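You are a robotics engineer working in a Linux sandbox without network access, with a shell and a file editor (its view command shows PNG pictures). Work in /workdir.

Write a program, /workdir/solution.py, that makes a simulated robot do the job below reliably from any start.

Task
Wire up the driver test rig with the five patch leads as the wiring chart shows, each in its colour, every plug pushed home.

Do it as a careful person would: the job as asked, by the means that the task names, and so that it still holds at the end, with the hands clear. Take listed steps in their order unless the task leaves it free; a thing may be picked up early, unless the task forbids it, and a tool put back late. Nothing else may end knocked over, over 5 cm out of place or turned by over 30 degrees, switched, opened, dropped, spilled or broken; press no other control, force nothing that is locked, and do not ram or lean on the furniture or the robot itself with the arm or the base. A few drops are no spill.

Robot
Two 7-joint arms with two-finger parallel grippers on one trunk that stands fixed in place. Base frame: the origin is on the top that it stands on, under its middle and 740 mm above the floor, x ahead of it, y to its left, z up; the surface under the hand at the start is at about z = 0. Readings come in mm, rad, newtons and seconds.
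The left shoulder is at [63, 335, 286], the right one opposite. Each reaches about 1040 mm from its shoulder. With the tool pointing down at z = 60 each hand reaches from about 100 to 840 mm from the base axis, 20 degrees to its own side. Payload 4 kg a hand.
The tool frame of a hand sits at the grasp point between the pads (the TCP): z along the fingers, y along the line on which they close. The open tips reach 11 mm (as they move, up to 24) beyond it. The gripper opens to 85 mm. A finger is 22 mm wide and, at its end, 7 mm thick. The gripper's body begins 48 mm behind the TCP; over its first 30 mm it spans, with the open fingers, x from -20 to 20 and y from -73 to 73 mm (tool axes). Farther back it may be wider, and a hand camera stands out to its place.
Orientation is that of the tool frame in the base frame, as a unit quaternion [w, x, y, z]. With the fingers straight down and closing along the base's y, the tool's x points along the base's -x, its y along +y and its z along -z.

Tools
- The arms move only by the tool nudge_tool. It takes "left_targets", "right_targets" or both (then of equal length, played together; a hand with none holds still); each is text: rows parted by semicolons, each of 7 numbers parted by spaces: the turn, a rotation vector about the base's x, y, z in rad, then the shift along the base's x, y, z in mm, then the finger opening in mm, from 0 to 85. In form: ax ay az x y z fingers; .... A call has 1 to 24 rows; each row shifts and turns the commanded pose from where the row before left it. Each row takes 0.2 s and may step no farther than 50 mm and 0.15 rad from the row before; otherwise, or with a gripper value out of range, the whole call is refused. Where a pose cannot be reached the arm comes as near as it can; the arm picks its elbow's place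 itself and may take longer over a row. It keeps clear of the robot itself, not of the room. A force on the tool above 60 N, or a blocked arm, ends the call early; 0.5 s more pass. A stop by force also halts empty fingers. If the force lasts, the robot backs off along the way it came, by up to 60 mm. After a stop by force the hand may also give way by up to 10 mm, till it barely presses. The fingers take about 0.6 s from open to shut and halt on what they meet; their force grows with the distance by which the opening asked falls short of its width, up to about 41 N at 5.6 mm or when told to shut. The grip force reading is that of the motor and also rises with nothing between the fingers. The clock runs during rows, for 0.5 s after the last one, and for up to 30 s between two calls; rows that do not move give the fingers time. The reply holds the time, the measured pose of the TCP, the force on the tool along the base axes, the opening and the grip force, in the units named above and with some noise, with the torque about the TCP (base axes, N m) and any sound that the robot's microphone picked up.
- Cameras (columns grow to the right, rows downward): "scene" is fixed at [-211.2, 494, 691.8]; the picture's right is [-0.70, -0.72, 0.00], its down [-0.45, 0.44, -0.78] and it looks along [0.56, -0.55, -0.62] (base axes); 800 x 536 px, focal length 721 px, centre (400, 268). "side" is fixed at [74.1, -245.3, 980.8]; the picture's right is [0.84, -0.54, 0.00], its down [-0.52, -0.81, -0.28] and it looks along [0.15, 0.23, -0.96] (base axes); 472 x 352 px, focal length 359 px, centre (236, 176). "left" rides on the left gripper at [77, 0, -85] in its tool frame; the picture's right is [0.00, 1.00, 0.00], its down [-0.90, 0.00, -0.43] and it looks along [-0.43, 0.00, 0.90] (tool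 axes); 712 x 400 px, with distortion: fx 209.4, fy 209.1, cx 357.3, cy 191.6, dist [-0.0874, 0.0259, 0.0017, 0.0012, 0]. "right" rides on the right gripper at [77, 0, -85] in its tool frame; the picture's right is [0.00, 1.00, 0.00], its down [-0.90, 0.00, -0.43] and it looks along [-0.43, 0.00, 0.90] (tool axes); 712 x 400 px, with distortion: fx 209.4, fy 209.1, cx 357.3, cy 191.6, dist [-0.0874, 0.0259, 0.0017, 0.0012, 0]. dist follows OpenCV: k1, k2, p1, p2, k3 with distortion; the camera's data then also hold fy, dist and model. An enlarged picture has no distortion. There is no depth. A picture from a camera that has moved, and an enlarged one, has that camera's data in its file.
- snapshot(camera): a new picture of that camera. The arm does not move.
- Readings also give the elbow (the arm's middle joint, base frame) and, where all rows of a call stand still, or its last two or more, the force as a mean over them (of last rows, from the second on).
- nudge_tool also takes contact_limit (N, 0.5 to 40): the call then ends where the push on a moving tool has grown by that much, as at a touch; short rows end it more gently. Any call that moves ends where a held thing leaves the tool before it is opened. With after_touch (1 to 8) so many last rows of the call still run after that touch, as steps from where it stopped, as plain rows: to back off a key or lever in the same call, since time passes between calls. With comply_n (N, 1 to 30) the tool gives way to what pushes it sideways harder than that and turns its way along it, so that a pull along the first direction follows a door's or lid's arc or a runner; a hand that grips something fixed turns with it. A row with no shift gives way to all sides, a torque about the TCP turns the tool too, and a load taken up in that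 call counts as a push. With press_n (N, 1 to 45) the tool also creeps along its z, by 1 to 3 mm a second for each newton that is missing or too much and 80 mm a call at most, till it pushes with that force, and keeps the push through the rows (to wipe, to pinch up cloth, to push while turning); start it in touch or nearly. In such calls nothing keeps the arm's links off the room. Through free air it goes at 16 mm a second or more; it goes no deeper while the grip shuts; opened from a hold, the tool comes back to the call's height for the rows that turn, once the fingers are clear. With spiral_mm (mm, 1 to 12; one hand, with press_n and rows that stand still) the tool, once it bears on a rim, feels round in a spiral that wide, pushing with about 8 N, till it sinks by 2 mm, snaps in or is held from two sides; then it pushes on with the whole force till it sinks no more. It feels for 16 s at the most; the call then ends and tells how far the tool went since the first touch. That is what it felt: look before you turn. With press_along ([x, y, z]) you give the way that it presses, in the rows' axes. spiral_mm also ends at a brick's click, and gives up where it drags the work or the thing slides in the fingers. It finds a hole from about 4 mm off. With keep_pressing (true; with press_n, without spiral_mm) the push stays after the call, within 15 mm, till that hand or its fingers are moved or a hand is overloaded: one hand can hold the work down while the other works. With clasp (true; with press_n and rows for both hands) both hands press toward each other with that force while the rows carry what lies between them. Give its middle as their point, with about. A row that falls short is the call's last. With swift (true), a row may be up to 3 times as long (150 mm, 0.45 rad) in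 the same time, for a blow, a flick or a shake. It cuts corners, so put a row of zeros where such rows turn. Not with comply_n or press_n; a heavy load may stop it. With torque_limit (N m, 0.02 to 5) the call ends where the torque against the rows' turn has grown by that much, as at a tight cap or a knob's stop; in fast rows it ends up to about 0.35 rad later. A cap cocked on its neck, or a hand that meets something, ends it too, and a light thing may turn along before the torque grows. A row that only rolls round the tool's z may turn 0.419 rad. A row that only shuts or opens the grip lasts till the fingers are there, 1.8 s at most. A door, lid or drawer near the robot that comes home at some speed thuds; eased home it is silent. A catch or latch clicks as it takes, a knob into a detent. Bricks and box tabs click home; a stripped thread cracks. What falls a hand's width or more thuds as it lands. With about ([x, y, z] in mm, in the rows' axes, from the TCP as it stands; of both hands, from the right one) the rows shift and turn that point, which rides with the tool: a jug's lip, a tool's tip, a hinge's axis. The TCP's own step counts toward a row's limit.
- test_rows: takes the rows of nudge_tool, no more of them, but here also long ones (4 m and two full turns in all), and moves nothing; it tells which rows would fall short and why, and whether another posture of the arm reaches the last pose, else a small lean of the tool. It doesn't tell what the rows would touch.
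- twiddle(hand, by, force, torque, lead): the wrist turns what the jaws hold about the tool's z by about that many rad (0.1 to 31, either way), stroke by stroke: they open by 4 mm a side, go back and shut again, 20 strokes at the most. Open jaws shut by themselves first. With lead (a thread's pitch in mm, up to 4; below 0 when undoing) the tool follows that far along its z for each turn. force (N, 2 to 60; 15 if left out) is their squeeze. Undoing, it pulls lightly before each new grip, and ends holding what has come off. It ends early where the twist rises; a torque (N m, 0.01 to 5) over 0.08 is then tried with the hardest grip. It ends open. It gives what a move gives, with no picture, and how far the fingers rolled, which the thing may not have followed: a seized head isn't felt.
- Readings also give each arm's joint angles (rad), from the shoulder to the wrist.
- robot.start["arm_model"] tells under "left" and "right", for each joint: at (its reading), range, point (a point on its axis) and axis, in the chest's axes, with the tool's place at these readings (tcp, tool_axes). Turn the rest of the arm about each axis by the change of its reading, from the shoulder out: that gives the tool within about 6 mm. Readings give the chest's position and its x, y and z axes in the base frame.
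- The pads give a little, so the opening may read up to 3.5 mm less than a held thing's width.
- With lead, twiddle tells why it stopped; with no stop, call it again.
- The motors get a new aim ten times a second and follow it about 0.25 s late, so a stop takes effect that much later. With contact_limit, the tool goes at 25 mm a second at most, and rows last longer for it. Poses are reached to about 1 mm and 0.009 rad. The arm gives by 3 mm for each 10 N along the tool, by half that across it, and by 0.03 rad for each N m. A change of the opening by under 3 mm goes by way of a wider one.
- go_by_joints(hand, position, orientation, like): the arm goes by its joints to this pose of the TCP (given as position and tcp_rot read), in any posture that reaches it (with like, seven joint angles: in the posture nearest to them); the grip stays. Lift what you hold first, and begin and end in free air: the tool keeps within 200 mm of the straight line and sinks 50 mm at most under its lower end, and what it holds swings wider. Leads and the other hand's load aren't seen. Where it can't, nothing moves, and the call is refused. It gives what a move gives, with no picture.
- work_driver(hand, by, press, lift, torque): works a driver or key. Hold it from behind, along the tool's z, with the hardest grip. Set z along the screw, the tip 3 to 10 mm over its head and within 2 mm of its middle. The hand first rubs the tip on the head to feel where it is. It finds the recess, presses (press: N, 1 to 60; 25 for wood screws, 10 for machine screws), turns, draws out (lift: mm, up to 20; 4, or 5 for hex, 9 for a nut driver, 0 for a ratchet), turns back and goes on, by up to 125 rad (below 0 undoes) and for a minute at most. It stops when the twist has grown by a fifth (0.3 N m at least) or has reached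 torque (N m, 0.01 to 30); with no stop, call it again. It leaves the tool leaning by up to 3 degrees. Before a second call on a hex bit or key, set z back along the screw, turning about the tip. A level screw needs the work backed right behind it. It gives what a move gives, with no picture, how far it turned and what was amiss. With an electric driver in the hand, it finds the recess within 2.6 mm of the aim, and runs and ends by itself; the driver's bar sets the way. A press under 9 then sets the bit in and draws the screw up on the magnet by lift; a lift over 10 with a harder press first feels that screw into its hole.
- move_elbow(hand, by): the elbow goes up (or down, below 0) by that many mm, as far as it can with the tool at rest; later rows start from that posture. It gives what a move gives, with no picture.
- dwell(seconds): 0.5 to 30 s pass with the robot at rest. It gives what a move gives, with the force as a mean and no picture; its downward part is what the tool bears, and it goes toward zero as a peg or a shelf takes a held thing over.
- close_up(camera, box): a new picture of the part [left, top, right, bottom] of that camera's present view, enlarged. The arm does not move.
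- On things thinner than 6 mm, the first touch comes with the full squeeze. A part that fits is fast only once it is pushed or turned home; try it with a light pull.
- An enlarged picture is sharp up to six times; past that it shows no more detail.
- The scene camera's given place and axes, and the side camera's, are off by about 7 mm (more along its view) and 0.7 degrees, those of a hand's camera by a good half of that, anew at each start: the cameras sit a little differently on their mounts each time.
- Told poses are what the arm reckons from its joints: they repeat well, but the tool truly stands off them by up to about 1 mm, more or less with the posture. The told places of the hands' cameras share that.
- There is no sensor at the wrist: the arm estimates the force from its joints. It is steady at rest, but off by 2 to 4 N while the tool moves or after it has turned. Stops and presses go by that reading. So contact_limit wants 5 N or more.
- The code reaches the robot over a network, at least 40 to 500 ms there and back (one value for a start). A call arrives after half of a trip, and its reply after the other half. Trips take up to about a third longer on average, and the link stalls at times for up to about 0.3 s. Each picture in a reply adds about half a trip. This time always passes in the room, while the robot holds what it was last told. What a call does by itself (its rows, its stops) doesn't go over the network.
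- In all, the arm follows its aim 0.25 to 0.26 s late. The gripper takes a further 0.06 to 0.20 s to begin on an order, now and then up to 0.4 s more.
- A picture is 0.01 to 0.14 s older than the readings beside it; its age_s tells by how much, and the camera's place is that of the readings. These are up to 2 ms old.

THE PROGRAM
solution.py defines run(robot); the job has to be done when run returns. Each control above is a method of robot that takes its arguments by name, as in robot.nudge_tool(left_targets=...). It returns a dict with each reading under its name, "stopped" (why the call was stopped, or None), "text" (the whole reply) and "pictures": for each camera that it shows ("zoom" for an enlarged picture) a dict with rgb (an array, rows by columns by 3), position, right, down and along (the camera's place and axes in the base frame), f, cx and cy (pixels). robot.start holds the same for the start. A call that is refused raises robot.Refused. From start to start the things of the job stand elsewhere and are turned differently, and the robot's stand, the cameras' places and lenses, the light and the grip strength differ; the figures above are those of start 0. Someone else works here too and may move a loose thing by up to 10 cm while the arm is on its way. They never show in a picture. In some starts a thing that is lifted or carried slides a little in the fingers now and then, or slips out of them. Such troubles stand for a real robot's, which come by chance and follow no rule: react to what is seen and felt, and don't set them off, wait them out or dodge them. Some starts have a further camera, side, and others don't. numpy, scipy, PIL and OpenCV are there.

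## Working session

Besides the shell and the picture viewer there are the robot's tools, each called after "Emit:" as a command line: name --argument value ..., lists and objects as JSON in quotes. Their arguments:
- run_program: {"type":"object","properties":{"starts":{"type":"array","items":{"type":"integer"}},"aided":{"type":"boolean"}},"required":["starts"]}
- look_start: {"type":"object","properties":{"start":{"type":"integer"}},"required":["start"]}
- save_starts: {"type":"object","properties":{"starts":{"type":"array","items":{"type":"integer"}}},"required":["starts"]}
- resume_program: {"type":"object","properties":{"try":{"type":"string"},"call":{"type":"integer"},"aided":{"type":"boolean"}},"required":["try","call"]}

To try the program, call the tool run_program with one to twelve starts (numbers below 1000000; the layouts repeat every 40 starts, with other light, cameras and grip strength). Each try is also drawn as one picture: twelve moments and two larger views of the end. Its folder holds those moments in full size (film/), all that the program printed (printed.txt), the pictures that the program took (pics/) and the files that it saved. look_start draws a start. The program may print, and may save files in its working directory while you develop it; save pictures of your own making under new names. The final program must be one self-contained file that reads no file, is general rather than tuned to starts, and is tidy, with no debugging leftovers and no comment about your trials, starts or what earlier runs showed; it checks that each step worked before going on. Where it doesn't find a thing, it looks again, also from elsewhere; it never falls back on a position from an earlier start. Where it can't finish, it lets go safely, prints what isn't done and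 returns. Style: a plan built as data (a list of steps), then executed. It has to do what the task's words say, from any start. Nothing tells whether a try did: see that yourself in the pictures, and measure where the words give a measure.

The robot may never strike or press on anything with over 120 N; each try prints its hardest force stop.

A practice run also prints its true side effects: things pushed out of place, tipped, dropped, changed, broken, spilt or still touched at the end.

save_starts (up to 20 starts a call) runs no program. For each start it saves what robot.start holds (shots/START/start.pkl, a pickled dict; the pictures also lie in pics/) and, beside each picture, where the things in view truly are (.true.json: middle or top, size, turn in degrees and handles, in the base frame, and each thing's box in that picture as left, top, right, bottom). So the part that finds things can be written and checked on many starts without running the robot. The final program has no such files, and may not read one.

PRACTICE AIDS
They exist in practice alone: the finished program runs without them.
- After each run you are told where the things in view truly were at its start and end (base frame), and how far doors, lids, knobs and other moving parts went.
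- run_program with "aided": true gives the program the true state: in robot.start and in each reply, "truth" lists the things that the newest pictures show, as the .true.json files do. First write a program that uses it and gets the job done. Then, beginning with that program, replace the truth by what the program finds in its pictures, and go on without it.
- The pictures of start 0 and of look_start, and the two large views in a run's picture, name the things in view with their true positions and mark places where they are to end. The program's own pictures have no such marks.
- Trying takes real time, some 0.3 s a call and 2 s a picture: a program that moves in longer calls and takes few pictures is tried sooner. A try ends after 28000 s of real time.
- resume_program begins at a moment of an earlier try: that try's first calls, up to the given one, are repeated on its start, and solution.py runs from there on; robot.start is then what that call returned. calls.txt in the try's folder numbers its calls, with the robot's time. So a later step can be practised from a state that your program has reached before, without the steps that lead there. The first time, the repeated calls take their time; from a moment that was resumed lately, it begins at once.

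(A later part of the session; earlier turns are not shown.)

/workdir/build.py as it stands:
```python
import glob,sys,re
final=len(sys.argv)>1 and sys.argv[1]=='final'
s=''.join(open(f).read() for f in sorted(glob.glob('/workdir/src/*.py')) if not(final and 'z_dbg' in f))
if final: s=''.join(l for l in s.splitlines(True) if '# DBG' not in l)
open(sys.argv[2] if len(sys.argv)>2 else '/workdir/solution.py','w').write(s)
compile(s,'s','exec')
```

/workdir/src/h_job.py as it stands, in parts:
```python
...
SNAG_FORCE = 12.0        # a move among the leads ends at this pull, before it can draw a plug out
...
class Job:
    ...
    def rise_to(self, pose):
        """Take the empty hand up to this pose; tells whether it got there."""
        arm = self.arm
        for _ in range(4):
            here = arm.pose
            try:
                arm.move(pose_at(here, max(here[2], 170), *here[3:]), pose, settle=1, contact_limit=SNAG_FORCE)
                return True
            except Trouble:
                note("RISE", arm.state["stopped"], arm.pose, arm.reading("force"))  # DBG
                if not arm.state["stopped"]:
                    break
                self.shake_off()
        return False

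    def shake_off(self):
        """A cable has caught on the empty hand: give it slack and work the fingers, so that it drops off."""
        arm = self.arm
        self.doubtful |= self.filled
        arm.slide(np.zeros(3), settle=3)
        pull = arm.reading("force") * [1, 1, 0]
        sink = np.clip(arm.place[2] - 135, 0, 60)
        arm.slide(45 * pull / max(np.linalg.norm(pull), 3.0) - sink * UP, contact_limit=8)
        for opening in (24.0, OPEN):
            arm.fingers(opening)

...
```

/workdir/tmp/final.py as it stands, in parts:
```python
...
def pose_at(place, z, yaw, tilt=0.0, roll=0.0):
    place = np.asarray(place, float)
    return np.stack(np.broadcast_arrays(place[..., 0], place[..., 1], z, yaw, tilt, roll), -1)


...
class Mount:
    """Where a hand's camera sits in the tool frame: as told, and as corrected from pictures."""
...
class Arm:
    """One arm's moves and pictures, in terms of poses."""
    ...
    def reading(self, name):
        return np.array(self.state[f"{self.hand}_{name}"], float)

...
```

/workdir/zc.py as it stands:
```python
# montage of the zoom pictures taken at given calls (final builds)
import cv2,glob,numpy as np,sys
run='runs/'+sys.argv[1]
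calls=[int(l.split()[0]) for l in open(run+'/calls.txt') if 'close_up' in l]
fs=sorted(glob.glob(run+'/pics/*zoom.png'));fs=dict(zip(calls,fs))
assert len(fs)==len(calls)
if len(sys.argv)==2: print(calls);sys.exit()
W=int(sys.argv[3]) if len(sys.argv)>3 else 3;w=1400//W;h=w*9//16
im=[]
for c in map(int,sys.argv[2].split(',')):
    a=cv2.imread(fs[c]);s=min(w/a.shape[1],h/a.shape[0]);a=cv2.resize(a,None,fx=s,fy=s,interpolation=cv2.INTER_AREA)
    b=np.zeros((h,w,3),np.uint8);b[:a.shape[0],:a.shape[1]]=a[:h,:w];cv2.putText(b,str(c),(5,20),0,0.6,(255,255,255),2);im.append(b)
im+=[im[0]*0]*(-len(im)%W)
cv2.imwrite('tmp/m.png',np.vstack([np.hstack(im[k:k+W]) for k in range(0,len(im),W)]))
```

View /workdir/tmp/m.png

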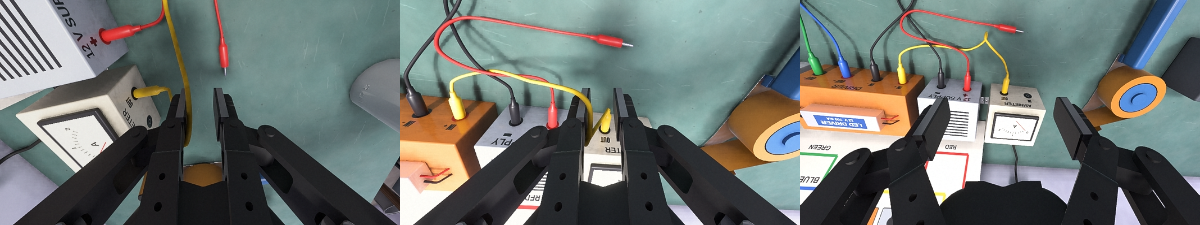

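```bash
cd /workdir && for r in 027_start103587 027_start378483 027_start486994 027_start650585; do python3 zc.py $r | cut -c1-420; done; awk '{printf "%s:%s:%s ", $1,$2,substr($4,1,1)}' runs/027_start103587/calls.txt | tr ' ' '\n' | sed -n 195,269p | tr '\n' ' '; echo;  awk '{printf "%s:%s:%s ", $1,$2,substr($4,1,1)}' runs/027_start378483/calls.txt | tr ' ' '\n' | sed -n 200,287p | tr '\n' ' '
```

```text
[3, 4, 6, 8, 9, 11, 12, 14, 15, 17, 19, 20, 22, 29, 40, 41, 43, 50, 61, 62, 64, 71, 82, 83, 85, 98, 99, 101, 108, 120, 121, 123, 131, 143, 144, 146, 153, 164, 165, 167, 174, 187, 188, 190, 201, 202, 204, 211, 224, 225, 227, 234, 245, 246, 248, 255, 268, 269]
[3, 4, 6, 8, 9, 11, 12, 14, 15, 17, 19, 20, 22, 29, 49, 50, 52, 59, 71, 72, 74, 81, 92, 93, 95, 102, 115, 116, 118, 125, 144, 145, 147, 154, 165, 166, 168, 181, 182, 184, 196, 197, 199, 206, 217, 218, 221, 229, 242, 243, 245, 252, 263, 264, 266, 273, 286, 287]
[3, 4, 6, 8, 9, 11, 12, 14, 15, 17, 19, 20, 22, 29, 40, 41, 44, 52, 65, 66, 68, 81, 82, 84, 91, 102, 103, 106, 114, 126, 127, 129, 136, 147, 148, 150, 157, 168, 169, 172, 187, 188, 190, 197, 210, 211, 214, 222, 235, 236, 238, 249, 250, 252, 259, 277, 278, 280, 287, 300, 301]
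[3, 4, 6, 8, 9, 11, 12, 14, 15, 17, 19, 20, 22, 29, 40, 41, 43, 50, 61, 62, 64, 71, 82, 83, 85, 92, 104, 105, 107, 114, 125, 126, 128, 135, 148, 149, 151, 154, 155, 157, 165, 176, 177, 179, 186, 198, 199, 201, 214, 215, 217, 224, 235, 236, 238, 245, 258, 259]
195:545.0:n 196:547.1:n 197:548.5:n 198:549.9:n 199:551.5:n 200:566.8:n 201:566.9:c 202:567.1:c 203:571.0:n 204:571.1:c 205:573.3:n 206:574.9:n 207:576.3:n 208:577.7:n 209:581.7:n 210:585.9:n 211:585.9:c 212:588.9:n 213:590.5:n 214:592.7:n 215:594.1:n 216:595.7:n 217:596.9:n 218:598.3:n 219:599.3:n 220:600.5:n 221:602.3:n 222:617.1:n 223:619.5:g 224:619.5:c 225:619.7:c 226:625.4:n 227:625.5:c 228:627.7:n 229:629.3:n 230:630.7:n 231:632.1:n 232:649.1:n 233:664.7:n 234:664.8:c 235:668.3:n 236:669.9:n 237:671.9:n 238:673.3:n 239:674.9:n 240:676.9:n 241:677.9:n 242:679.1:n 243:680.9:n 244:689.8:n 245:689.9:c 246:690.1:c 247:695.0:n 248:695.1:c 249:697.3:n 250:698.9:n 251:700.3:n 252:701.7:n 253:705.7:n 254:716.3:n 255:716.4:c 256:719.3:n 257:720.9:n 258:723.1:n 259:724.5:n 260:726.1:n 261:727.3:n 262:728.7:n 263:729.7:n 264:730.9:n 265:732.5:n 266:745.6:n 267:748.0:g 268:748.1:c 269:748.2:c 
200:592.2:n 201:594.0:n 202:595.6:n 203:597.2:n 204:615.6:n 205:631.3:n 206:631.5:c 207:634.6:n 208:636.4:n 209:638.7:n 210:640.3:n 211:642.1:n 212:644.5:n 213:645.9:n 214:647.3:n 215:649.1:n 216:660.2:n 217:660.4:c 218:660.8:c 219:667.3:n 220:668.4:n 221:668.7:c 222:671.1:n 223:672.9:n 224:674.9:n 225:676.5:n 226:680.6:n 227:692.6:n 228:693.8:n 229:694.1:c 230:697.5:n 231:699.3:n 232:701.7:n 233:703.3:n 234:705.0:n 235:706.4:n 236:708.4:n 237:709.5:n 238:710.9:n 239:712.9:n 240:728.0:n 241:731.3:g 242:731.6:c 243:732.1:c 244:737.1:n 245:737.4:c 246:739.9:n 247:741.7:n 248:743.4:n 249:745.0:n 250:763.3:n 251:778.8:n 252:779.1:c 253:782.5:n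 254:784.3:n 255:786.6:n 256:788.2:n 257:790.0:n 258:791.5:n 259:792.7:n 260:794.1:n 261:796.1:n 262:805.2:n 263:805.5:c 264:805.8:c 265:812.0:n 266:812.3:c 267:814.7:n 268:816.5:n 269:818.1:n 270:819.6:n 271:823.8:n 272:835.9:n 273:836.2:c 274:839.4:n 275:841.3:n 276:843.6:n 277:845.2:n 278:847.0:n 279:848.4:n 280:850.0:n 281:851.2:n 282:852.7:n 283:854.7:n 284:868.0:n 285:870.7:g 286:871.0:c 287:871.5:c 
```

```bash
cd /workdir && python3 zc.py 027_start378483 166,168,182,197 4 && cp tmp/m.png tmp/m1.png && python3 zc.py 027_start103587 83,85,99,190 4 && python3 -c "
import cv2,numpy as np
cv2.imwrite('tmp/m.png',np.vstack([cv2.imread('tmp/m1.png'),cv2.imread('tmp/m.png')]))"; awk '{printf "%s:%s ", $1,$2}' runs/027_start378483/calls.txt | tr ' ' '\n' | sed -n 168,197p | tr '\n' ' '; echo;  awk '{printf "%s:%s ", $1,$2}' runs/027_start103587/calls.txt | tr ' ' '\n' | sed -n '85,99p;190,202p' | tr '\n' ' '
```

```text
168:479.3 169:481.5 170:483.3 171:485.1 172:486.7 173:507.2 174:508.4 175:526.2 176:528.1 177:529.3 178:530.6 179:532.5 180:546.5 181:546.9 182:547.3 183:552.2 184:552.5 185:554.9 186:556.6 187:558.5 188:559.8 189:563.2 190:564.8 191:566.4 192:567.3 193:568.7 194:570.7 195:583.5 196:583.9 197:584.3 
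85:230.4 86:232.5 87:234.1 88:235.7 89:237.3 90:241.8 91:247.8 92:249.4 93:250.2 94:251.4 95:253.0 96:264.2 97:265.0 98:265.1 99:265.3 190:534.5 191:536.7 192:538.3 193:539.7 194:541.1 195:545.0 196:547.1 197:548.5 198:549.9 199:551.5 200:566.8 201:566.9 202:567.1 
```

View /workdir/tmp/m.png

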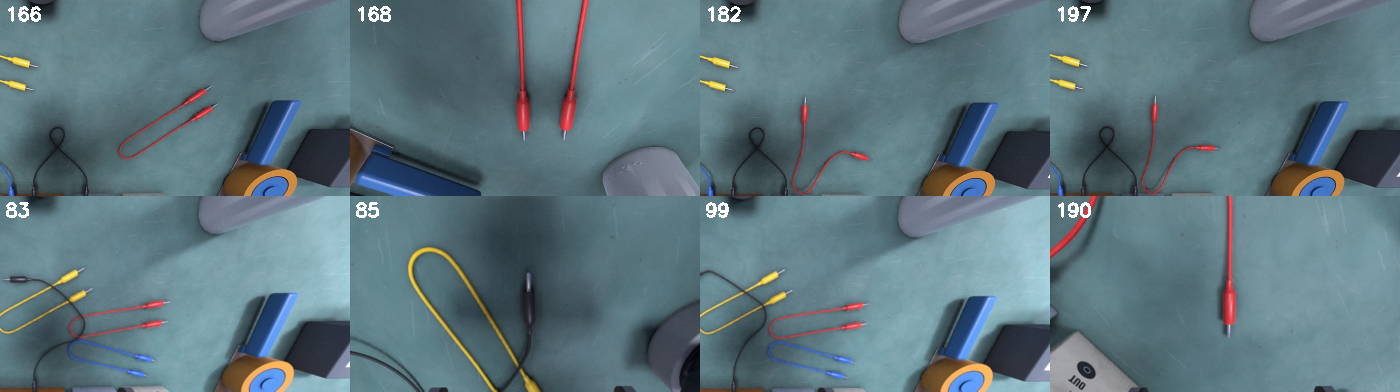

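```bash
cd /workdir && python3 - <<'EOF'
p='src/h_job.py';s=open(p).read()
def rep(a,b):
    global s
    assert s.count(a)==1,(s.count(a),a)
    s=s.replace(a,b)
rep('''        """Take the empty hand up to this pose; tells whether it got there."""
        arm = self.arm
        for _ in range(4):
''','''        """Take the empty hand up to this pose; tells whether it got there.

        A cable that has caught on it and can't be shaken off is drawn free slowly.
        """
        arm = self.arm
        for limit in (SNAG_FORCE, SNAG_FORCE, 2 * SNAG_FORCE, 3 * SNAG_FORCE):
''')
rep("pose, settle=1, contact_limit=SNAG_FORCE)","pose, settle=1, contact_limit=limit)")
rep('''"""A cable has caught on the empty hand: give it slack and work the fingers, so that it drops off."""''','''"""Give slack to a cable that hangs on the hand and work the fingers, so that it drops off."""''')
open(p,'w').write(s)
EOF
python3 build.py final tmp/final.py && python3 lint.py tmp/final.py && cp tmp/final.py solution.py && cat >> solution.py <<'EOF'


def run(robot):
    Mount.__init__ = lambda *a: None
    real = Arm.drive
    def drive(self, control, **k):
        real(self, control, **k)
        print(k.get("contact_limit"), self.place, self.reading("force"), self.gap, bool(self.state["stopped"]), self.state.get("heard"))
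    Arm.drive = drive
    job = Job(robot)
    job.arm.yaw = 77.0
    print(job.rise_to(pose_at((275, 13), 300, 0, -4)))
EOF
```

```text
unused def run
1416 lines
```

Emit:
resume_program --try "027_start434141" --call 247

```text
start 434141: the program ran to its end; ended at 798 s after 20 calls; force stops 0; side effects: rig yellow lead is still touched; picture: runs/030_start434141/film.png
truly, at the start (base frame, mm): red patch lead middle [266.0, 230.0, 2.0]; red banana plug middle [226.0, 337.0, 6.0], turned 10.0 degrees; red banana plug middle [267.0, 345.0, 6.0], turned 10.0 degrees; yellow patch lead middle [258.0, -10.0, 2.0]; yellow banana plug middle [205.0, 90.0, 6.0], turned 22.0 degrees; yellow banana plug middle [244.0, 105.0, 6.0], turned 22.0 degrees; black patch lead middle [238.0, -379.0, 2.0]; black banana plug middle [270.0, -270.0, 6.0], turned -27.0 degrees; black banana plug middle [308.0, -289.0, 6.0], turned -27.0 degrees; blue patch lead middle [354.0, 122.0, 2.0]; blue banana plug middle [314.0, 229.0, 6.0], turned 10.0 degrees; blue banana plug middle [355.0, 236.0, 6.0], turned 10.0 degrees; green patch lead middle [335.0, -149.0, 2.0]; green banana plug middle [308.0, -38.0, 6.0], turned 3.0 degrees; green banana plug middle [350.0, -36.0, 6.0], turned 3.0 degrees; wiring chart middle [649.0, -10.0, 133.0], turned -90.0 degrees
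truly, at the end (base frame, mm): red patch lead middle [357.0, 94.0, 39.0]; red banana plug middle [312.0, 202.0, 6.0], turned 10.0 degrees; red banana plug middle [422.0, 151.0, 36.0], turned -90.0 degrees; yellow patch lead middle [398.0, 155.0, 102.0]; yellow banana plug middle [422.0, 25.0, 37.0], turned -96.0 degrees; yellow banana plug middle [418.0, 226.0, 37.0], turned 106.0 degrees; black patch lead middle [350.0, 45.0, 41.0]; black banana plug middle [422.0, -25.0, 36.0], turned -90.0 degrees; black banana plug middle [422.0, 99.0, 36.0], turned -90.0 degrees; blue patch lead middle [326.0, -143.0, 20.0]; blue banana plug middle [423.0, -203.0, 36.0], turned -90.0 degrees; blue banana plug middle [423.0, -79.0, 36.0], turned -89.0 degrees; green patch lead middle [317.0, -193.0, 15.0]; green banana plug middle [423.0, -128.0, 36.0], turned -90.0 degrees; green banana plug middle [422.0, -255.0, 36.0], turned -89.0 degrees; blue tape gun middle [363.0, 495.0, 29.0], turned 0.0 degrees
12.0 [318.  203.5 106.9] [ 2.4  1.2 -8.2] 84.4 True None
None [318.2 203.6 107.2] [ 1.9  1.3 -7.3] 84.4 False None
8 [345.5 223.1 108.5] [-1.  -0.8 -5.3] 84.4 False None
None [346.2 223.3 109.4] [ 0.1 -0.4 -1. ] 24.3 False None
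None [345.8 223.  107.9] [ 0.5  0.  -4.8] 84.7 False None
12.0 [344.8 223.3 116.5] [  0.1  -0.5 -10. ] 84.0 True None
None [345.8 223.3 116.4] [ -0.7  -0.3 -12.6] 83.6 False None
8 [335.3 218.5 116.2] [  0.1   0.3 -12.2] 84.0 False None
None [336.4 218.5 117.6] [ 2.7 -1.1 -7. ] 23.9 False None
None [336.2 218.7 113.3] [-0.3  1.6 -7.8] 84.4 False None
24.0 [334.4 219.7 128.9] [  0.   -1.8 -17.9] 83.6 True None
None [333.9 219.8 128.6] [ -0.8  -1.6 -18.5] 83.6 False None
8 [325.4 201.3 123.8] [  1.3   3.2 -10. ] 84.4 True None
None [328.6 200.2 124.6] [  6.6   4.8 -10.3] 24.7 False None
None [332.3 199.8 120.4] [  1.8   4.9 -11.4] 84.0 False None
36.0 [323.2 205.6 151.4] [  4.3   1.9 -21.8] 84.0 True None
None [322.9 205.6 151. ] [  3.7   1.5 -21.8] 84.0 False None
8 [363.9 222.  141.5] [-1.  -1.9 -0.7] 85.1 False pop
None [363.6 221.5 141.8] [ 0.7 -0.7 -2. ] 23.9 False None
None [363.7 221.9 141.8] [ 1.1 -0.2 -1.2] 85.1 False None
False
```

```bash
cd /workdir && cp old/src_026/*.py src/ && python3 build.py final && md5sum solution.py runs/027_start434141/solution.py
```

```text
69496a787be61a8b331df8ef34fa0d9d  solution.py
69496a787be61a8b331df8ef34fa0d9d  runs/027_start434141/solution.py
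```

Emit:
run_program --starts '[181578,128132,875245,496744,214228,789031,851099,256423,849855,895522,265946,999350]' --aided false

```text
start 181578: the program ran to its end; ended at 1122 s after 376 calls; force stops 0; side effects: none; picture: runs/031_start181578/film.png
truly, at the start (base frame, mm): red patch lead middle [165.0, 89.0, 2.0]; red banana plug middle [96.0, 180.0, 6.0], turned 27.0 degrees; red banana plug middle [133.0, 199.0, 6.0], turned 27.0 degrees; yellow patch lead middle [270.0, -125.0, 4.0]; yellow banana plug middle [224.0, -18.0, 6.0], turned 14.0 degrees; yellow banana plug middle [264.0, -12.0, 6.0], turned 11.0 degrees; black patch lead middle [358.0, -488.0, 2.0]; black banana plug middle [319.0, -381.0, 6.0], turned 9.0 degrees; black banana plug middle [361.0, -374.0, 6.0], turned 9.0 degrees; blue patch lead middle [314.0, -86.0, 2.0]; blue banana plug middle [338.0, 26.0, 6.0], turned -17.0 degrees; blue banana plug middle [375.0, 11.0, 6.0], turned -22.0 degrees; green patch lead middle [335.0, -308.0, 2.0]; green banana plug middle [322.0, -205.0, 6.0], turned -1.0 degrees; green banana plug middle [364.0, -206.0, 6.0], turned -1.0 degrees; wiring chart middle [649.0, -110.0, 133.0], turned -90.0 degrees
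truly, at the end (base frame, mm): red patch lead middle [358.0, 103.0, 24.0]; red banana plug middle [422.0, 181.0, 36.0], turned -90.0 degrees; red banana plug middle [422.0, 51.0, 36.0], turned 91.0 degrees; yellow patch lead middle [342.0, 31.0, 21.0]; yellow banana plug middle [422.0, -76.0, 36.0], turned -88.0 degrees; yellow banana plug middle [422.0, 129.0, 36.0], turned -89.0 degrees; black patch lead middle [317.0, -70.0, 17.0]; black banana plug middle [422.0, -1.0, 36.0], turned -89.0 degrees; black banana plug middle [422.0, -125.0, 36.0], turned 88.0 degrees; blue patch lead middle [320.0, -250.0, 24.0]; blue banana plug middle [423.0, -303.0, 36.0], turned -91.0 degrees; blue banana plug middle [423.0, -179.0, 36.0], turned 90.0 degrees; green patch lead middle [334.0, -266.0, 27.0]; green banana plug middle [422.0, -355.0, 36.0], turned -89.0 degrees; green banana plug middle [422.0, -228.0, 36.0], turned 91.0 degrees; wiring chart middle [649.0, -110.0, 133.0], turned -90.0 degrees
The blue lead: the arm was stopped on its way.
All five leads are wired.

start 128132: the program ran to its end; ended at 1113 s after 377 calls; force stops 0; side effects: none; picture: runs/031_start128132/film.png
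truly, at the start (base frame, mm): red patch lead middle [165.0, 191.0, 2.0]; red banana plug middle [205.0, 299.0, 6.0], turned -31.0 degrees; red banana plug middle [241.0, 277.0, 6.0], turned -31.0 degrees; yellow patch lead middle [245.0, -68.0, 2.0]; yellow banana plug middle [178.0, 24.0, 6.0], turned 25.0 degrees; yellow banana plug middle [216.0, 42.0, 6.0], turned 25.0 degrees; black patch lead middle [345.0, -397.0, 2.0]; black banana plug middle [303.0, -290.0, 6.0], turned 11.0 degrees; black banana plug middle [344.0, -282.0, 6.0], turned 11.0 degrees; blue patch lead middle [337.0, 135.0, 2.0]; blue banana plug middle [316.0, 248.0, 6.0], turned 0.0 degrees; blue banana plug middle [358.0, 248.0, 6.0], turned 0.0 degrees; green patch lead middle [390.0, -125.0, 2.0]; green banana plug middle [321.0, -36.0, 6.0], turned 32.0 degrees; green banana plug middle [357.0, -14.0, 6.0], turned 32.0 degrees; wiring chart middle [649.0, -10.0, 133.0], turned -90.0 degrees
truly, at the end (base frame, mm): red patch lead middle [333.0, 223.0, 17.0]; red banana plug middle [422.0, 151.0, 36.0], turned -90.0 degrees; red banana plug middle [422.0, 281.0, 36.0], turned -84.0 degrees; yellow patch lead middle [335.0, 101.0, 23.0]; yellow banana plug middle [422.0, 229.0, 36.0], turned -90.0 degrees; yellow banana plug middle [422.0, 24.0, 36.0], turned -90.0 degrees; black patch lead middle [338.0, 45.0, 28.0]; black banana plug middle [422.0, -25.0, 36.0], turned -90.0 degrees; black banana plug middle [422.0, 99.0, 36.0], turned 91.0 degrees; blue patch lead middle [327.0, -140.0, 19.0]; blue banana plug middle [423.0, -203.0, 36.0], turned -90.0 degrees; blue banana plug middle [423.0, -79.0, 36.0], turned -90.0 degrees; green patch lead middle [329.0, -194.0, 17.0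]; green banana plug middle [423.0, -255.0, 36.0], turned -90.0 degrees; green banana plug middle [423.0, -128.0, 36.0], turned -91.0 degrees; wiring chart middle [649.0, -10.0, 133.0], turned -90.0 degrees
The blue lead: the arm was stopped on its way.
The blue lead: the plug has shifted in the fingers.
All five leads are wired.

start 875245: the program ran to its end; ended at 741 s after 261 calls; force stops 0; side effects: none; picture: runs/031_start875245/film.png
truly, at the start (base frame, mm): red patch lead middle [198.0, 112.0, 2.0]; red banana plug middle [223.0, 224.0, 6.0], turned -23.0 degrees; red banana plug middle [262.0, 208.0, 6.0], turned -23.0 degrees; yellow patch lead middle [205.0, -213.0, 2.0]; yellow banana plug middle [167.0, -105.0, 6.0], turned 9.0 degrees; yellow banana plug middle [209.0, -98.0, 6.0], turned 9.0 degrees; black patch lead middle [251.0, -424.0, 2.0]; black banana plug middle [229.0, -312.0, 6.0], turned 1.0 degrees; black banana plug middle [271.0, -311.0, 6.0], turned 1.0 degrees; blue patch lead middle [370.0, 77.0, 2.0]; blue banana plug middle [332.0, 185.0, 6.0], turned 9.0 degrees; blue banana plug middle [373.0, 192.0, 6.0], turned 9.0 degrees; green patch lead middle [307.0, -329.0, 2.0]; green banana plug middle [289.0, -215.0, 6.0], turned -2.0 degrees; green banana plug middle [331.0, -217.0, 6.0], turned -2.0 degrees; wiring chart middle [649.0, -110.0, 133.0], turned -90.0 degrees
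truly, at the end (base frame, mm): red patch lead middle [317.0, 112.0, 16.0]; red banana plug middle [422.0, 181.0, 36.0], turned -87.0 degrees; red banana plug middle [422.0, 51.0, 36.0], turned -90.0 degrees; yellow patch lead middle [325.0, 25.0, 17.0]; yellow banana plug middle [422.0, 129.0, 36.0], turned -87.0 degrees; yellow banana plug middle [422.0, -76.0, 36.0], turned -90.0 degrees; black patch lead middle [328.0, -66.0, 16.0]; black banana plug middle [422.0, -125.0, 36.0], turned -90.0 degrees; black banana plug middle [422.0, -1.0, 36.0], turned -90.0 degrees; blue patch lead middle [318.0, -236.0, 24.0]; blue banana plug middle [422.0, -303.0, 36.0], turned -89.0 degrees; blue banana plug middle [422.0, -179.0, 36.0], turned 91.0 degrees; green patch lead middle [327.0, -294.0, 18.0]; green banana plug middle [422.0, -355.0, 36.0], turned -90.0 degrees; green banana plug middle [422.0, -228.0, 36.0], turned -90.0 degrees; wiring chart middle [649.0, -110.0, 133.0], turned -90.0 degrees
All five leads are wired.

start 496744: the program ran to its end; ended at 701 s after 256 calls; force stops 0; side effects: none; picture: runs/031_start496744/film.png
truly, at the start (base frame, mm): red patch lead middle [385.0, 206.0, 2.0]; red banana plug middle [331.0, 307.0, 6.0], turned 18.0 degrees; red banana plug middle [371.0, 319.0, 6.0], turned 18.0 degrees; yellow patch lead middle [226.0, -94.0, 2.0]; yellow banana plug middle [154.0, -21.0, 6.0], turned 33.0 degrees; yellow banana plug middle [189.0, 1.0, 6.0], turned 33.0 degrees; black patch lead middle [215.0, -271.0, 2.0]; black banana plug middle [228.0, -157.0, 6.0], turned -17.0 degrees; black banana plug middle [268.0, -170.0, 6.0], turned -17.0 degrees; blue patch lead middle [294.0, 80.0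, 2.0]; blue banana plug middle [295.0, 195.0, 6.0], turned -11.0 degrees; blue banana plug middle [336.0, 187.0, 6.0], turned -11.0 degrees; green patch lead middle [267.0, -188.0, 3.0]; green banana plug middle [306.0, -80.0, 6.0], turned -30.0 degrees; green banana plug middle [342.0, -101.0, 6.0], turned -30.0 degrees; wiring chart middle [649.0, -10.0, 133.0], turned -90.0 degrees
truly, at the end (base frame, mm): red patch lead middle [383.0, 237.0, 14.0]; red banana plug middle [422.0, 151.0, 36.0], turned -89.0 degrees; red banana plug middle [422.0, 281.0, 36.0], turned -88.0 degrees; yellow patch lead middle [332.0, 127.0, 13.0]; yellow banana plug middle [422.0, 229.0, 36.0], turned -89.0 degrees; yellow banana plug middle [422.0, 24.0, 36.0], turned -89.0 degrees; black patch lead middle [361.0, 78.0, 20.0]; black banana plug middle [422.0, -25.0, 36.0], turned -90.0 degrees; black banana plug middle [422.0, 99.0, 36.0], turned -90.0 degrees; blue patch lead middle [315.0, -141.0, 19.0]; blue banana plug middle [423.0, -79.0, 36.0], turned -90.0 degrees; blue banana plug middle [423.0, -203.0, 36.0], turned -90.0 degrees; green patch lead middle [315.0, -194.0, 18.0]; green banana plug middle [423.0, -128.0, 36.0], turned -90.0 degrees; green banana plug middle [423.0, -255.0, 36.0], turned -90.0 degrees; wiring chart middle [649.0, -10.0, 133.0], turned -90.0 degrees
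All five leads are wired.

start 214228: the program ran to its end; ended at 678 s after 249 calls; force stops 0; side effects: none; picture: runs/031_start214228/film.png
truly, at the start (base frame, mm): red patch lead middle [310.0, 218.0, 2.0]; red banana plug middle [279.0, 318.0, 6.0], turned 23.0 degrees; red banana plug middle [318.0, 335.0, 6.0], turned 23.0 degrees; yellow patch lead middle [234.0, -14.0, 2.0]; yellow banana plug middle [236.0, 102.0, 6.0], turned -16.0 degrees; yellow banana plug middle [276.0, 91.0, 6.0], turned -16.0 degrees; black patch lead middle [187.0, -161.0, 2.0]; black banana plug middle [148.0, -53.0, 6.0], turned 9.0 degrees; black banana plug middle [189.0, -46.0, 6.0], turned 9.0 degrees; blue patch lead middle [343.0, 135.0, 2.0]; blue banana plug middle [358.0, 249.0, 6.0], turned -18.0 degrees; blue banana plug middle [398.0, 236.0, 6.0], turned -18.0 degrees; green patch lead middle [326.0, -293.0, 2.0]; green banana plug middle [338.0, -179.0, 6.0], turned -17.0 degrees; green banana plug middle [378.0, -191.0, 6.0], turned -17.0 degrees; wiring chart middle [649.0, -10.0, 133.0], turned -90.0 degrees
truly, at the end (base frame, mm): red patch lead middle [370.0, 228.0, 14.0]; red banana plug middle [422.0, 281.0, 36.0], turned -88.0 degrees; red banana plug middle [422.0, 151.0, 36.0], turned -89.0 degrees; yellow patch lead middle [343.0, 126.0, 19.0]; yellow banana plug middle [422.0, 24.0, 36.0], turned -90.0 degrees; yellow banana plug middle [422.0, 229.0, 36.0], turned -89.0 degrees; black patch lead middle [316.0, 33.0, 16.0]; black banana plug middle [422.0, 99.0, 36.0], turned -89.0 degrees; black banana plug middle [422.0, -25.0, 36.0], turned -90.0 degrees; blue patch lead middle [325.0, -141.0, 20.0];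 blue banana plug middle [423.0, -203.0, 36.0], turned -90.0 degrees; blue banana plug middle [423.0, -79.0, 36.0], turned 90.0 degrees; green patch lead middle [328.0, -194.0, 18.0]; green banana plug middle [423.0, -255.0, 36.0], turned -90.0 degrees; green banana plug middle [423.0, -128.0, 36.0], turned -90.0 degrees; wiring chart middle [649.0, -10.0, 133.0], turned -90.0 degrees
All five leads are wired.

start 789031: the program ran to its end; ended at 1251 s after 450 calls; force stops 0; side effects: none; picture: runs/031_start789031/film.png
truly, at the start (base frame, mm): red patch lead middle [143.0, 159.0, 2.0]; red banana plug middle [140.0, 273.0, 6.0], turned -9.0 degrees; red banana plug middle [181.0, 267.0, 6.0], turned -9.0 degrees; yellow patch lead middle [219.0, -20.0, 2.0]; yellow banana plug middle [238.0, 93.0, 6.0], turned -20.0 degrees; yellow banana plug middle [277.0, 79.0, 6.0], turned -20.0 degrees; black patch lead middle [305.0, -258.0, 3.0]; black banana plug middle [230.0, -170.0, 6.0], turned 29.0 degrees; black banana plug middle [267.0, -149.0, 6.0], turned 30.0 degrees; blue patch lead middle [319.0, 108.0, 2.0]; blue banana plug middle [302.0, 222.0, 6.0], turned -7.0 degrees; blue banana plug middle [344.0, 217.0, 6.0], turned -7.0 degrees; green patch lead middle [307.0, -266.0, 5.0]; green banana plug middle [345.0, -157.0, 6.0], turned -35.0 degrees; green banana plug middle [382.0, -181.0, 6.0], turned -32.0 degrees; wiring chart middle [641.0, -20.0, 133.0], turned -91.0 degrees
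truly, at the end (base frame, mm): red patch lead middle [371.0, 220.0, 14.0]; red banana plug middle [422.0, 281.0, 36.0], turned -88.0 degrees; red banana plug middle [422.0, 151.0, 36.0], turned 90.0 degrees; yellow patch lead middle [345.0, 126.0, 16.0]; yellow banana plug middle [422.0, 24.0, 36.0], turned -89.0 degrees; yellow banana plug middle [422.0, 229.0, 36.0], turned -88.0 degrees; black patch lead middle [354.0, -5.0, 31.0]; black banana plug middle [422.0, 99.0, 36.0], turned 92.0 degrees; black banana plug middle [422.0, -25.0, 36.0], turned -90.0 degrees; blue patch lead middle [317.0, -133.0, 24.0]; blue banana plug middle [422.0, -79.0, 36.0], turned -90.0 degrees; blue banana plug middle [422.0, -203.0, 36.0], turned -89.0 degrees; green patch lead middle [327.0, -162.0, 38.0]; green banana plug middle [422.0, -255.0, 36.0], turned -89.0 degrees; green banana plug middle [422.0, -128.0, 36.0], turned -89.0 degrees; wiring chart middle [641.0, -20.0, 133.0], turned -91.0 degrees
The black lead: the arm was stopped on its way.
The black lead: the plug is not where it was seen.
The black lead: the plug is not where it was seen.
The black lead: the plug is not where it was seen.
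The black lead: the plug is not where it was seen.
All five leads are wired.

start 851099: the program ran to its end; ended at 715 s after 250 calls; force stops 0; side effects: none; picture: runs/031_start851099/film.png
truly, at the start (base frame, mm): red patch lead middle [249.0, 225.0, 2.0]; red banana plug middle [232.0, 335.0, 6.0], turned 6.0 degrees; red banana plug middle [274.0, 339.0, 6.0], turned 6.0 degrees; yellow patch lead middle [223.0, -111.0, 2.0]; yellow banana plug middle [143.0, -26.0, 6.0], turned 17.0 degrees; yellow banana plug middle [183.0, -13.0, 6.0], turned 17.0 degrees; black patch lead middle [234.0, -286.0, 2.0]; black banana plug middle [194.0, -179.0, 6.0], turned 10.0 degrees; black banana plug middle [236.0, -172.0, 6.0], turned 10.0 degrees; blue patch lead middle [273.0, 116.0, 2.0]; blue banana plug middle [289.0, 230.0, 6.0], turned -18.0 degrees; blue banana plug middle [329.0, 217.0, 6.0], turned -18.0 degrees; green patch lead middle [377.0, -227.0, 2.0]; green banana plug middle [353.0, -115.0, 6.0], turned 1.0 degrees; green banana plug middle [395.0, -114.0, 6.0], turned 1.0 degrees; wiring chart middle [643.0, -18.0, 133.0], turned -91.0 degrees
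truly, at the end (base frame, mm): red patch lead middle [355.0, 220.0, 14.0]; red banana plug middle [422.0, 281.0, 36.0], turned -88.0 degrees; red banana plug middle [422.0, 151.0, 36.0], turned -90.0 degrees; yellow patch lead middle [327.0, 117.0, 18.0]; yellow banana plug middle [422.0, 229.0, 36.0], turned -89.0 degrees; yellow banana plug middle [422.0, 24.0, 36.0], turned -89.0 degrees; black patch lead middle [345.0, 53.0, 30.0]; black banana plug middle [422.0, -25.0, 36.0], turned -90.0 degrees; black banana plug middle [422.0, 99.0, 36.0], turned 90.0 degrees; blue patch lead middle [315.0, -143.0, 18.0]; blue banana plug middle [422.0, -79.0, 36.0], turned -88.0 degrees; blue banana plug middle [423.0, -203.0, 36.0], turned -90.0 degrees; green patch lead middle [328.0, -194.0, 17.0]; green banana plug middle [423.0, -255.0, 36.0], turned -90.0 degrees; green banana plug middle [423.0, -128.0, 36.0], turned -90.0 degrees; wiring chart middle [643.0, -18.0, 133.0], turned -91.0 degrees
All five leads are wired.

start 256423: the program ran to its end; ended at 822 s after 271 calls; force stops 0; side effects: none; picture: runs/031_start256423/film.png
truly, at the start (base frame, mm): red patch lead middle [82.0, 49.0, 2.0]; red banana plug middle [53.0, 160.0, 6.0], turned 4.0 degrees; red banana plug middle [94.0, 163.0, 6.0], turned 5.0 degrees; yellow patch lead middle [114.0, -114.0, 2.0]; yellow banana plug middle [135.0, -1.0, 6.0], turned -21.0 degrees; yellow banana plug middle [174.0, -16.0, 6.0], turned -21.0 degrees; black patch lead middle [172.0, -322.0, 2.0]; black banana plug middle [127.0, -217.0, 6.0], turned 13.0 degrees; black banana plug middle [167.0, -208.0, 6.0], turned 13.0 degrees; blue patch lead middle [336.0, 84.0, 2.0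]; blue banana plug middle [281.0, 185.0, 6.0], turned 18.0 degrees; blue banana plug middle [321.0, 198.0, 6.0], turned 18.0 degrees; green patch lead middle [345.0, -322.0, 2.0]; green banana plug middle [300.0, -216.0, 6.0], turned 13.0 degrees; green banana plug middle [341.0, -207.0, 6.0], turned 13.0 degrees; wiring chart middle [595.0, -68.0, 133.0], turned -91.0 degrees
truly, at the end (base frame, mm): red patch lead middle [289.0, 184.0, 18.0]; red banana plug middle [372.0, 101.0, 36.0], turned -90.0 degrees; red banana plug middle [372.0, 231.0, 36.0], turned 89.0 degrees; yellow patch lead middle [277.0, 75.0, 15.0]; yellow banana plug middle [372.0, 179.0, 36.0], turned -88.0 degrees; yellow banana plug middle [373.0, -26.0, 36.0], turned -90.0 degrees; black patch lead middle [266.0, -18.0, 16.0]; black banana plug middle [372.0, 49.0, 36.0], turned -89.0 degrees; black banana plug middle [373.0, -75.0, 36.0], turned -90.0 degrees; blue patch lead middle [272.0, -185.0, 24.0]; blue banana plug middle [373.0, -253.0, 36.0], turned -90.0 degrees; blue banana plug middle [373.0, -129.0, 36.0], turned 90.0 degrees; green patch lead middle [278.0, -244.0, 17.0]; green banana plug middle [373.0, -305.0, 36.0], turned -89.0 degrees; green banana plug middle [373.0, -178.0, 36.0], turned -89.0 degrees; wiring chart middle [595.0, -68.0, 133.0], turned -91.0 degrees
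All five leads are wired.

start 849855: the program ran to its end; ended at 664 s after 236 calls; force stops 0; side effects: none; picture: runs/031_start849855/film.png
truly, at the start (base frame, mm): red patch lead middle [73.0, 2.0, 2.0]; red banana plug middle [89.0, 116.0, 6.0], turned -18.0 degrees; red banana plug middle [129.0, 103.0, 6.0], turned -18.0 degrees; yellow patch lead middle [248.0, -112.0, 3.0]; yellow banana plug middle [218.0, -1.0, 6.0], turned 4.0 degrees; yellow banana plug middle [260.0, 1.0, 6.0], turned 3.0 degrees; black patch lead middle [274.0, -379.0, 2.0]; black banana plug middle [209.0, -284.0, 6.0], turned 24.0 degrees; black banana plug middle [248.0, -268.0, 6.0], turned 24.0 degrees; blue patch lead middle [278.0, 22.0, 2.0]; blue banana plug middle [306.0, 133.0, 6.0], turned -25.0 degrees; blue banana plug middle [344.0, 115.0, 6.0], turned -25.0 degrees; green patch lead middle [374.0, -248.0, 2.0]; green banana plug middle [341.0, -138.0, 6.0], turned 6.0 degrees; green banana plug middle [383.0, -134.0, 6.0], turned 6.0 degrees; wiring chart middle [639.0, -109.0, 133.0], turned -89.0 degrees
truly, at the end (base frame, mm): red patch lead middle [316.0, 112.0, 17.0]; red banana plug middle [422.0, 181.0, 36.0], turned -89.0 degrees; red banana plug middle [422.0, 51.0, 36.0], turned -90.0 degrees; yellow patch lead middle [326.0, 26.0, 16.0]; yellow banana plug middle [422.0, 129.0, 36.0], turned -89.0 degrees; yellow banana plug middle [423.0, -76.0, 36.0], turned -90.0 degrees; black patch lead middle [316.0, -67.0, 17.0]; black banana plug middle [422.0, -1.0, 36.0], turned -89.0 degrees; black banana plug middle [423.0, -125.0, 36.0], turned -90.0 degrees; blue patch lead middle [326.0, -237.0, 21.0]; blue banana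 plug middle [423.0, -303.0, 36.0], turned -90.0 degrees; blue banana plug middle [423.0, -179.0, 36.0], turned 90.0 degrees; green patch lead middle [328.0, -293.0, 17.0]; green banana plug middle [423.0, -355.0, 36.0], turned -90.0 degrees; green banana plug middle [423.0, -228.0, 36.0], turned -89.0 degrees; wiring chart middle [639.0, -109.0, 133.0], turned -89.0 degrees
All five leads are wired.

start 895522: the program ran to its end; ended at 768 s after 259 calls; force stops 0; side effects: none; picture: runs/031_start895522/film.png
truly, at the start (base frame, mm): red patch lead middle [160.0, 173.0, 2.0]; red banana plug middle [130.0, 284.0, 6.0], turned 5.0 degrees; red banana plug middle [172.0, 287.0, 6.0], turned 5.0 degrees; yellow patch lead middle [230.0, -140.0, 2.0]; yellow banana plug middle [220.0, -26.0, 6.0], turned -6.0 degrees; yellow banana plug middle [262.0, -30.0, 6.0], turned -6.0 degrees; black patch lead middle [321.0, -394.0, 2.0]; black banana plug middle [335.0, -280.0, 6.0], turned -18.0 degrees; black banana plug middle [375.0, -293.0, 6.0], turned -18.0 degrees; blue patch lead middle [361.0, 172.0, 2.0]; blue banana plug middle [297.0, 268.0, 6.0], turned 23.0 degrees; blue banana plug middle [336.0, 284.0, 6.0], turned 23.0 degrees; green patch lead middle [291.0, -246.0, 2.0]; green banana plug middle [312.0, -134.0, 6.0], turned -21.0 degrees; green banana plug middle [352.0, -149.0, 6.0], turned -21.0 degrees; wiring chart middle [649.0, -10.0, 133.0], turned -90.0 degrees
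truly, at the end (base frame, mm): red patch lead middle [368.0, 218.0, 19.0]; red banana plug middle [422.0, 281.0, 36.0], turned -88.0 degrees; red banana plug middle [422.0, 151.0, 36.0], turned 89.0 degrees; yellow patch lead middle [327.0, 123.0, 16.0]; yellow banana plug middle [422.0, 229.0, 36.0], turned -89.0 degrees; yellow banana plug middle [422.0, 24.0, 36.0], turned -89.0 degrees; black patch lead middle [322.0, 42.0, 19.0]; black banana plug middle [422.0, -25.0, 36.0], turned -90.0 degrees; black banana plug middle [422.0, 99.0, 36.0], turned 90.0 degrees; blue patch lead middle [318.0, -133.0, 18.0]; blue banana plug middle [423.0, -203.0, 36.0], turned -89.0 degrees; blue banana plug middle [422.0, -79.0, 36.0], turned 92.0 degrees; green patch lead middle [321.0, -187.0, 24.0]; green banana plug middle [423.0, -255.0, 36.0], turned -90.0 degrees; green banana plug middle [422.0, -128.0, 36.0], turned 90.0 degrees; wiring chart middle [649.0, -10.0, 133.0], turned -90.0 degrees
All five leads are wired.

start 265946: the program ran to its end; ended at 760 s after 257 calls; force stops 0; side effects: none; picture: runs/031_start265946/film.png
truly, at the start (base frame, mm): red patch lead middle [150.0, 253.0, 2.0]; red banana plug middle [194.0, 359.0, 6.0], turned -33.0 degrees; red banana plug middle [229.0, 336.0, 6.0], turned -33.0 degrees; yellow patch lead middle [193.0, -69.0, 2.0]; yellow banana plug middle [153.0, 38.0, 6.0], turned 10.0 degrees; yellow banana plug middle [194.0, 45.0, 6.0], turned 10.0 degrees; black patch lead middle [249.0, -363.0, 2.0]; black banana plug middle [245.0, -249.0, 6.0], turned -9.0 degrees; black banana plug middle [287.0, -255.0, 6.0], turned -9.0 degrees; blue patch lead middle [306.0, 191.0, 2.0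]; blue banana plug middle [340.0, 300.0, 6.0], turned -28.0 degrees; blue banana plug middle [378.0, 281.0, 6.0], turned -28.0 degrees; green patch lead middle [347.0, -176.0, 2.0]; green banana plug middle [335.0, -62.0, 6.0], turned -5.0 degrees; green banana plug middle [377.0, -65.0, 6.0], turned -5.0 degrees; wiring chart middle [649.0, -10.0, 133.0], turned -90.0 degrees
truly, at the end (base frame, mm): red patch lead middle [380.0, 237.0, 15.0]; red banana plug middle [422.0, 151.0, 36.0], turned -90.0 degrees; red banana plug middle [422.0, 281.0, 36.0], turned -90.0 degrees; yellow patch lead middle [325.0, 124.0, 18.0]; yellow banana plug middle [422.0, 229.0, 36.0], turned -89.0 degrees; yellow banana plug middle [422.0, 24.0, 36.0], turned -90.0 degrees; black patch lead middle [316.0, 33.0, 15.0]; black banana plug middle [422.0, 99.0, 36.0], turned -89.0 degrees; black banana plug middle [422.0, -25.0, 36.0], turned -90.0 degrees; blue patch lead middle [327.0, -139.0, 18.0]; blue banana plug middle [423.0, -203.0, 36.0], turned -90.0 degrees; blue banana plug middle [423.0, -79.0, 36.0], turned -90.0 degrees; green patch lead middle [328.0, -194.0, 17.0]; green banana plug middle [422.0, -255.0, 36.0], turned -89.0 degrees; green banana plug middle [423.0, -128.0, 36.0], turned -90.0 degrees; wiring chart middle [649.0, -10.0, 133.0], turned -90.0 degrees
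All five leads are wired.

start 999350: the program ran to its end; ended at 744 s after 258 calls; force stops 0; side effects: none; picture: runs/031_start999350/film.png
truly, at the start (base frame, mm): red patch lead middle [200.0, 65.0, 2.0]; red banana plug middle [131.0, 157.0, 6.0], turned 26.0 degrees; red banana plug middle [169.0, 175.0, 6.0], turned 26.0 degrees; yellow patch lead middle [319.0, -120.0, 3.0]; yellow banana plug middle [335.0, -16.0, 6.0], turned -3.0 degrees; yellow banana plug middle [377.0, -18.0, 6.0], turned -3.0 degrees; black patch lead middle [237.0, -385.0, 2.0]; black banana plug middle [212.0, -273.0, 6.0], turned 2.0 degrees; black banana plug middle [254.0, -271.0, 6.0], turned 2.0 degrees; blue patch lead middle [353.0, -5.0, 2.0]; blue banana plug middle [362.0, 88.0, 6.0], turned 11.0 degrees; blue banana plug middle [404.0, 96.0, 6.0], turned 11.0 degrees; green patch lead middle [315.0, -239.0, 2.0]; green banana plug middle [340.0, -125.0, 6.0], turned -28.0 degrees; green banana plug middle [377.0, -145.0, 6.0], turned -28.0 degrees; wiring chart middle [649.0, -110.0, 133.0], turned -90.0 degrees
truly, at the end (base frame, mm): red patch lead middle [327.0, 112.0, 19.0]; red banana plug middle [422.0, 51.0, 36.0], turned -89.0 degrees; red banana plug middle [422.0, 181.0, 36.0], turned -89.0 degrees; yellow patch lead middle [341.0, 28.0, 20.0]; yellow banana plug middle [422.0, -76.0, 36.0], turned -90.0 degrees; yellow banana plug middle [422.0, 129.0, 36.0], turned -90.0 degrees; black patch lead middle [384.0, -51.0, 20.0]; black banana plug middle [423.0, -125.0, 36.0], turned -90.0 degrees; black banana plug middle [422.0, -1.0, 36.0], turned -89.0 degrees; blue patch lead middle [332.0, -245.0, 21.0]; blue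 banana plug middle [423.0, -179.0, 36.0], turned 90.0 degrees; blue banana plug middle [423.0, -303.0, 36.0], turned 90.0 degrees; green patch lead middle [326.0, -288.0, 18.0]; green banana plug middle [423.0, -355.0, 36.0], turned -90.0 degrees; green banana plug middle [423.0, -228.0, 36.0], turned -90.0 degrees; wiring chart middle [649.0, -110.0, 133.0], turned -90.0 degrees
All five leads are wired.
```

```bash
cd /workdir && md5sum solution.py old/final_026.py && python3 lint.py solution.py; wc -l solution.py; ls -d */ | head -50; ls -d tries/031* runs/031* 2>/dev/null
```

```text
69496a787be61a8b331df8ef34fa0d9d  solution.py
69496a787be61a8b331df8ef34fa0d9d  old/final_026.py
unused def run
1413 lines
1413 solution.py
old/
pics/
runs/
shots/
src/
start0/
tmp/
runs/031_start128132
runs/031_start181578
runs/031_start214228
runs/031_start256423
runs/031_start265946
runs/031_start496744
runs/031_start789031
runs/031_start849855
runs/031_start851099
runs/031_start875245
runs/031_start895522
runs/031_start999350
```

```bash
cd /workdir && cat zc.py; for r in 031_start789031 031_start181578 031_start128132; do echo == $r; d=$(find . -maxdepth 3 -type d -name $r | head -1); echo $d; cat $d/printed.txt | head -40; done
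```

```text
# montage of the zoom pictures taken at given calls (final builds)
import cv2,glob,numpy as np,sys
run='runs/'+sys.argv[1]
calls=[int(l.split()[0]) for l in open(run+'/calls.txt') if 'close_up' in l]
fs=sorted(glob.glob(run+'/pics/*zoom.png'));fs=dict(zip(calls,fs))
assert len(fs)==len(calls)
if len(sys.argv)==2: print(calls);sys.exit()
W=int(sys.argv[3]) if len(sys.argv)>3 else 3;w=1400//W;h=w*9//16
im=[]
for c in map(int,sys.argv[2].split(',')):
    a=cv2.imread(fs[c]);s=min(w/a.shape[1],h/a.shape[0]);a=cv2.resize(a,None,fx=s,fy=s,interpolation=cv2.INTER_AREA)
    b=np.zeros((h,w,3),np.uint8);b[:a.shape[0],:a.shape[1]]=a[:h,:w];cv2.putText(b,str(c),(5,20),0,0.6,(255,255,255),2);im.append(b)
im+=[im[0]*0]*(-len(im)%W)
cv2.imwrite('tmp/m.png',np.vstack([np.hstack(im[k:k+W]) for k in range(0,len(im),W)]))
== 031_start789031
./runs/031_start789031
The black lead: the arm was stopped on its way.
The black lead: the plug is not where it was seen.
The black lead: the plug is not where it was seen.
The black lead: the plug is not where it was seen.
The black lead: the plug is not where it was seen.
All five leads are wired.
== 031_start181578
./runs/031_start181578
The blue lead: the arm was stopped on its way.
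All five leads are wired.
== 031_start128132
./runs/031_start128132
The blue lead: the arm was stopped on its way.
The blue lead: the plug has shifted in the fingers.
All five leads are wired.
```

```bash
cd /workdir && ls runs/031_start789031 runs/031_start789031/film; python3 zc.py 031_start789031; grep -n -i "stop\|slip\|left the tool\|thud" runs/031_start789031/calls.txt | cut -c1-220 | head -30; head -5 runs/031_start789031/calls.txt | cut -c1-200
```

```text
runs/031_start789031:
calls.txt
film
film.png
pics
printed.txt
solution.py

runs/031_start789031/film:
00_0s.png
01_31s.png
02_108s.png
03_138s.png
04_208s.png
05_296s.png
06_381s.png
07_532s.png
08_665s.png
09_832s.png
10_1158s.png
11_1251s.png
[3, 4, 6, 8, 9, 11, 12, 14, 15, 17, 19, 20, 22, 29, 40, 41, 43, 50, 61, 62, 64, 72, 83, 84, 86, 93, 104, 105, 107, 114, 126, 127, 129, 136, 148, 149, 151, 159, 170, 171, 173, 174, 176, 196, 197, 211, 212, 215, 218, 219, 222, 225, 226, 229, 232, 233, 236, 239, 240, 253, 254, 256, 263, 275, 276, 279, 287, 300, 301, 303, 315, 316, 318, 325, 337, 338, 341, 349, 362, 363, 377, 378, 391, 392, 406, 407, 421, 422, 436, 437, 449, 450]
1 7.7 s go_by_joints
2 11.0 s go_by_joints
3 11.1 s close_up
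4 11.4 s close_up
5 13.5 s nudge_tool
```

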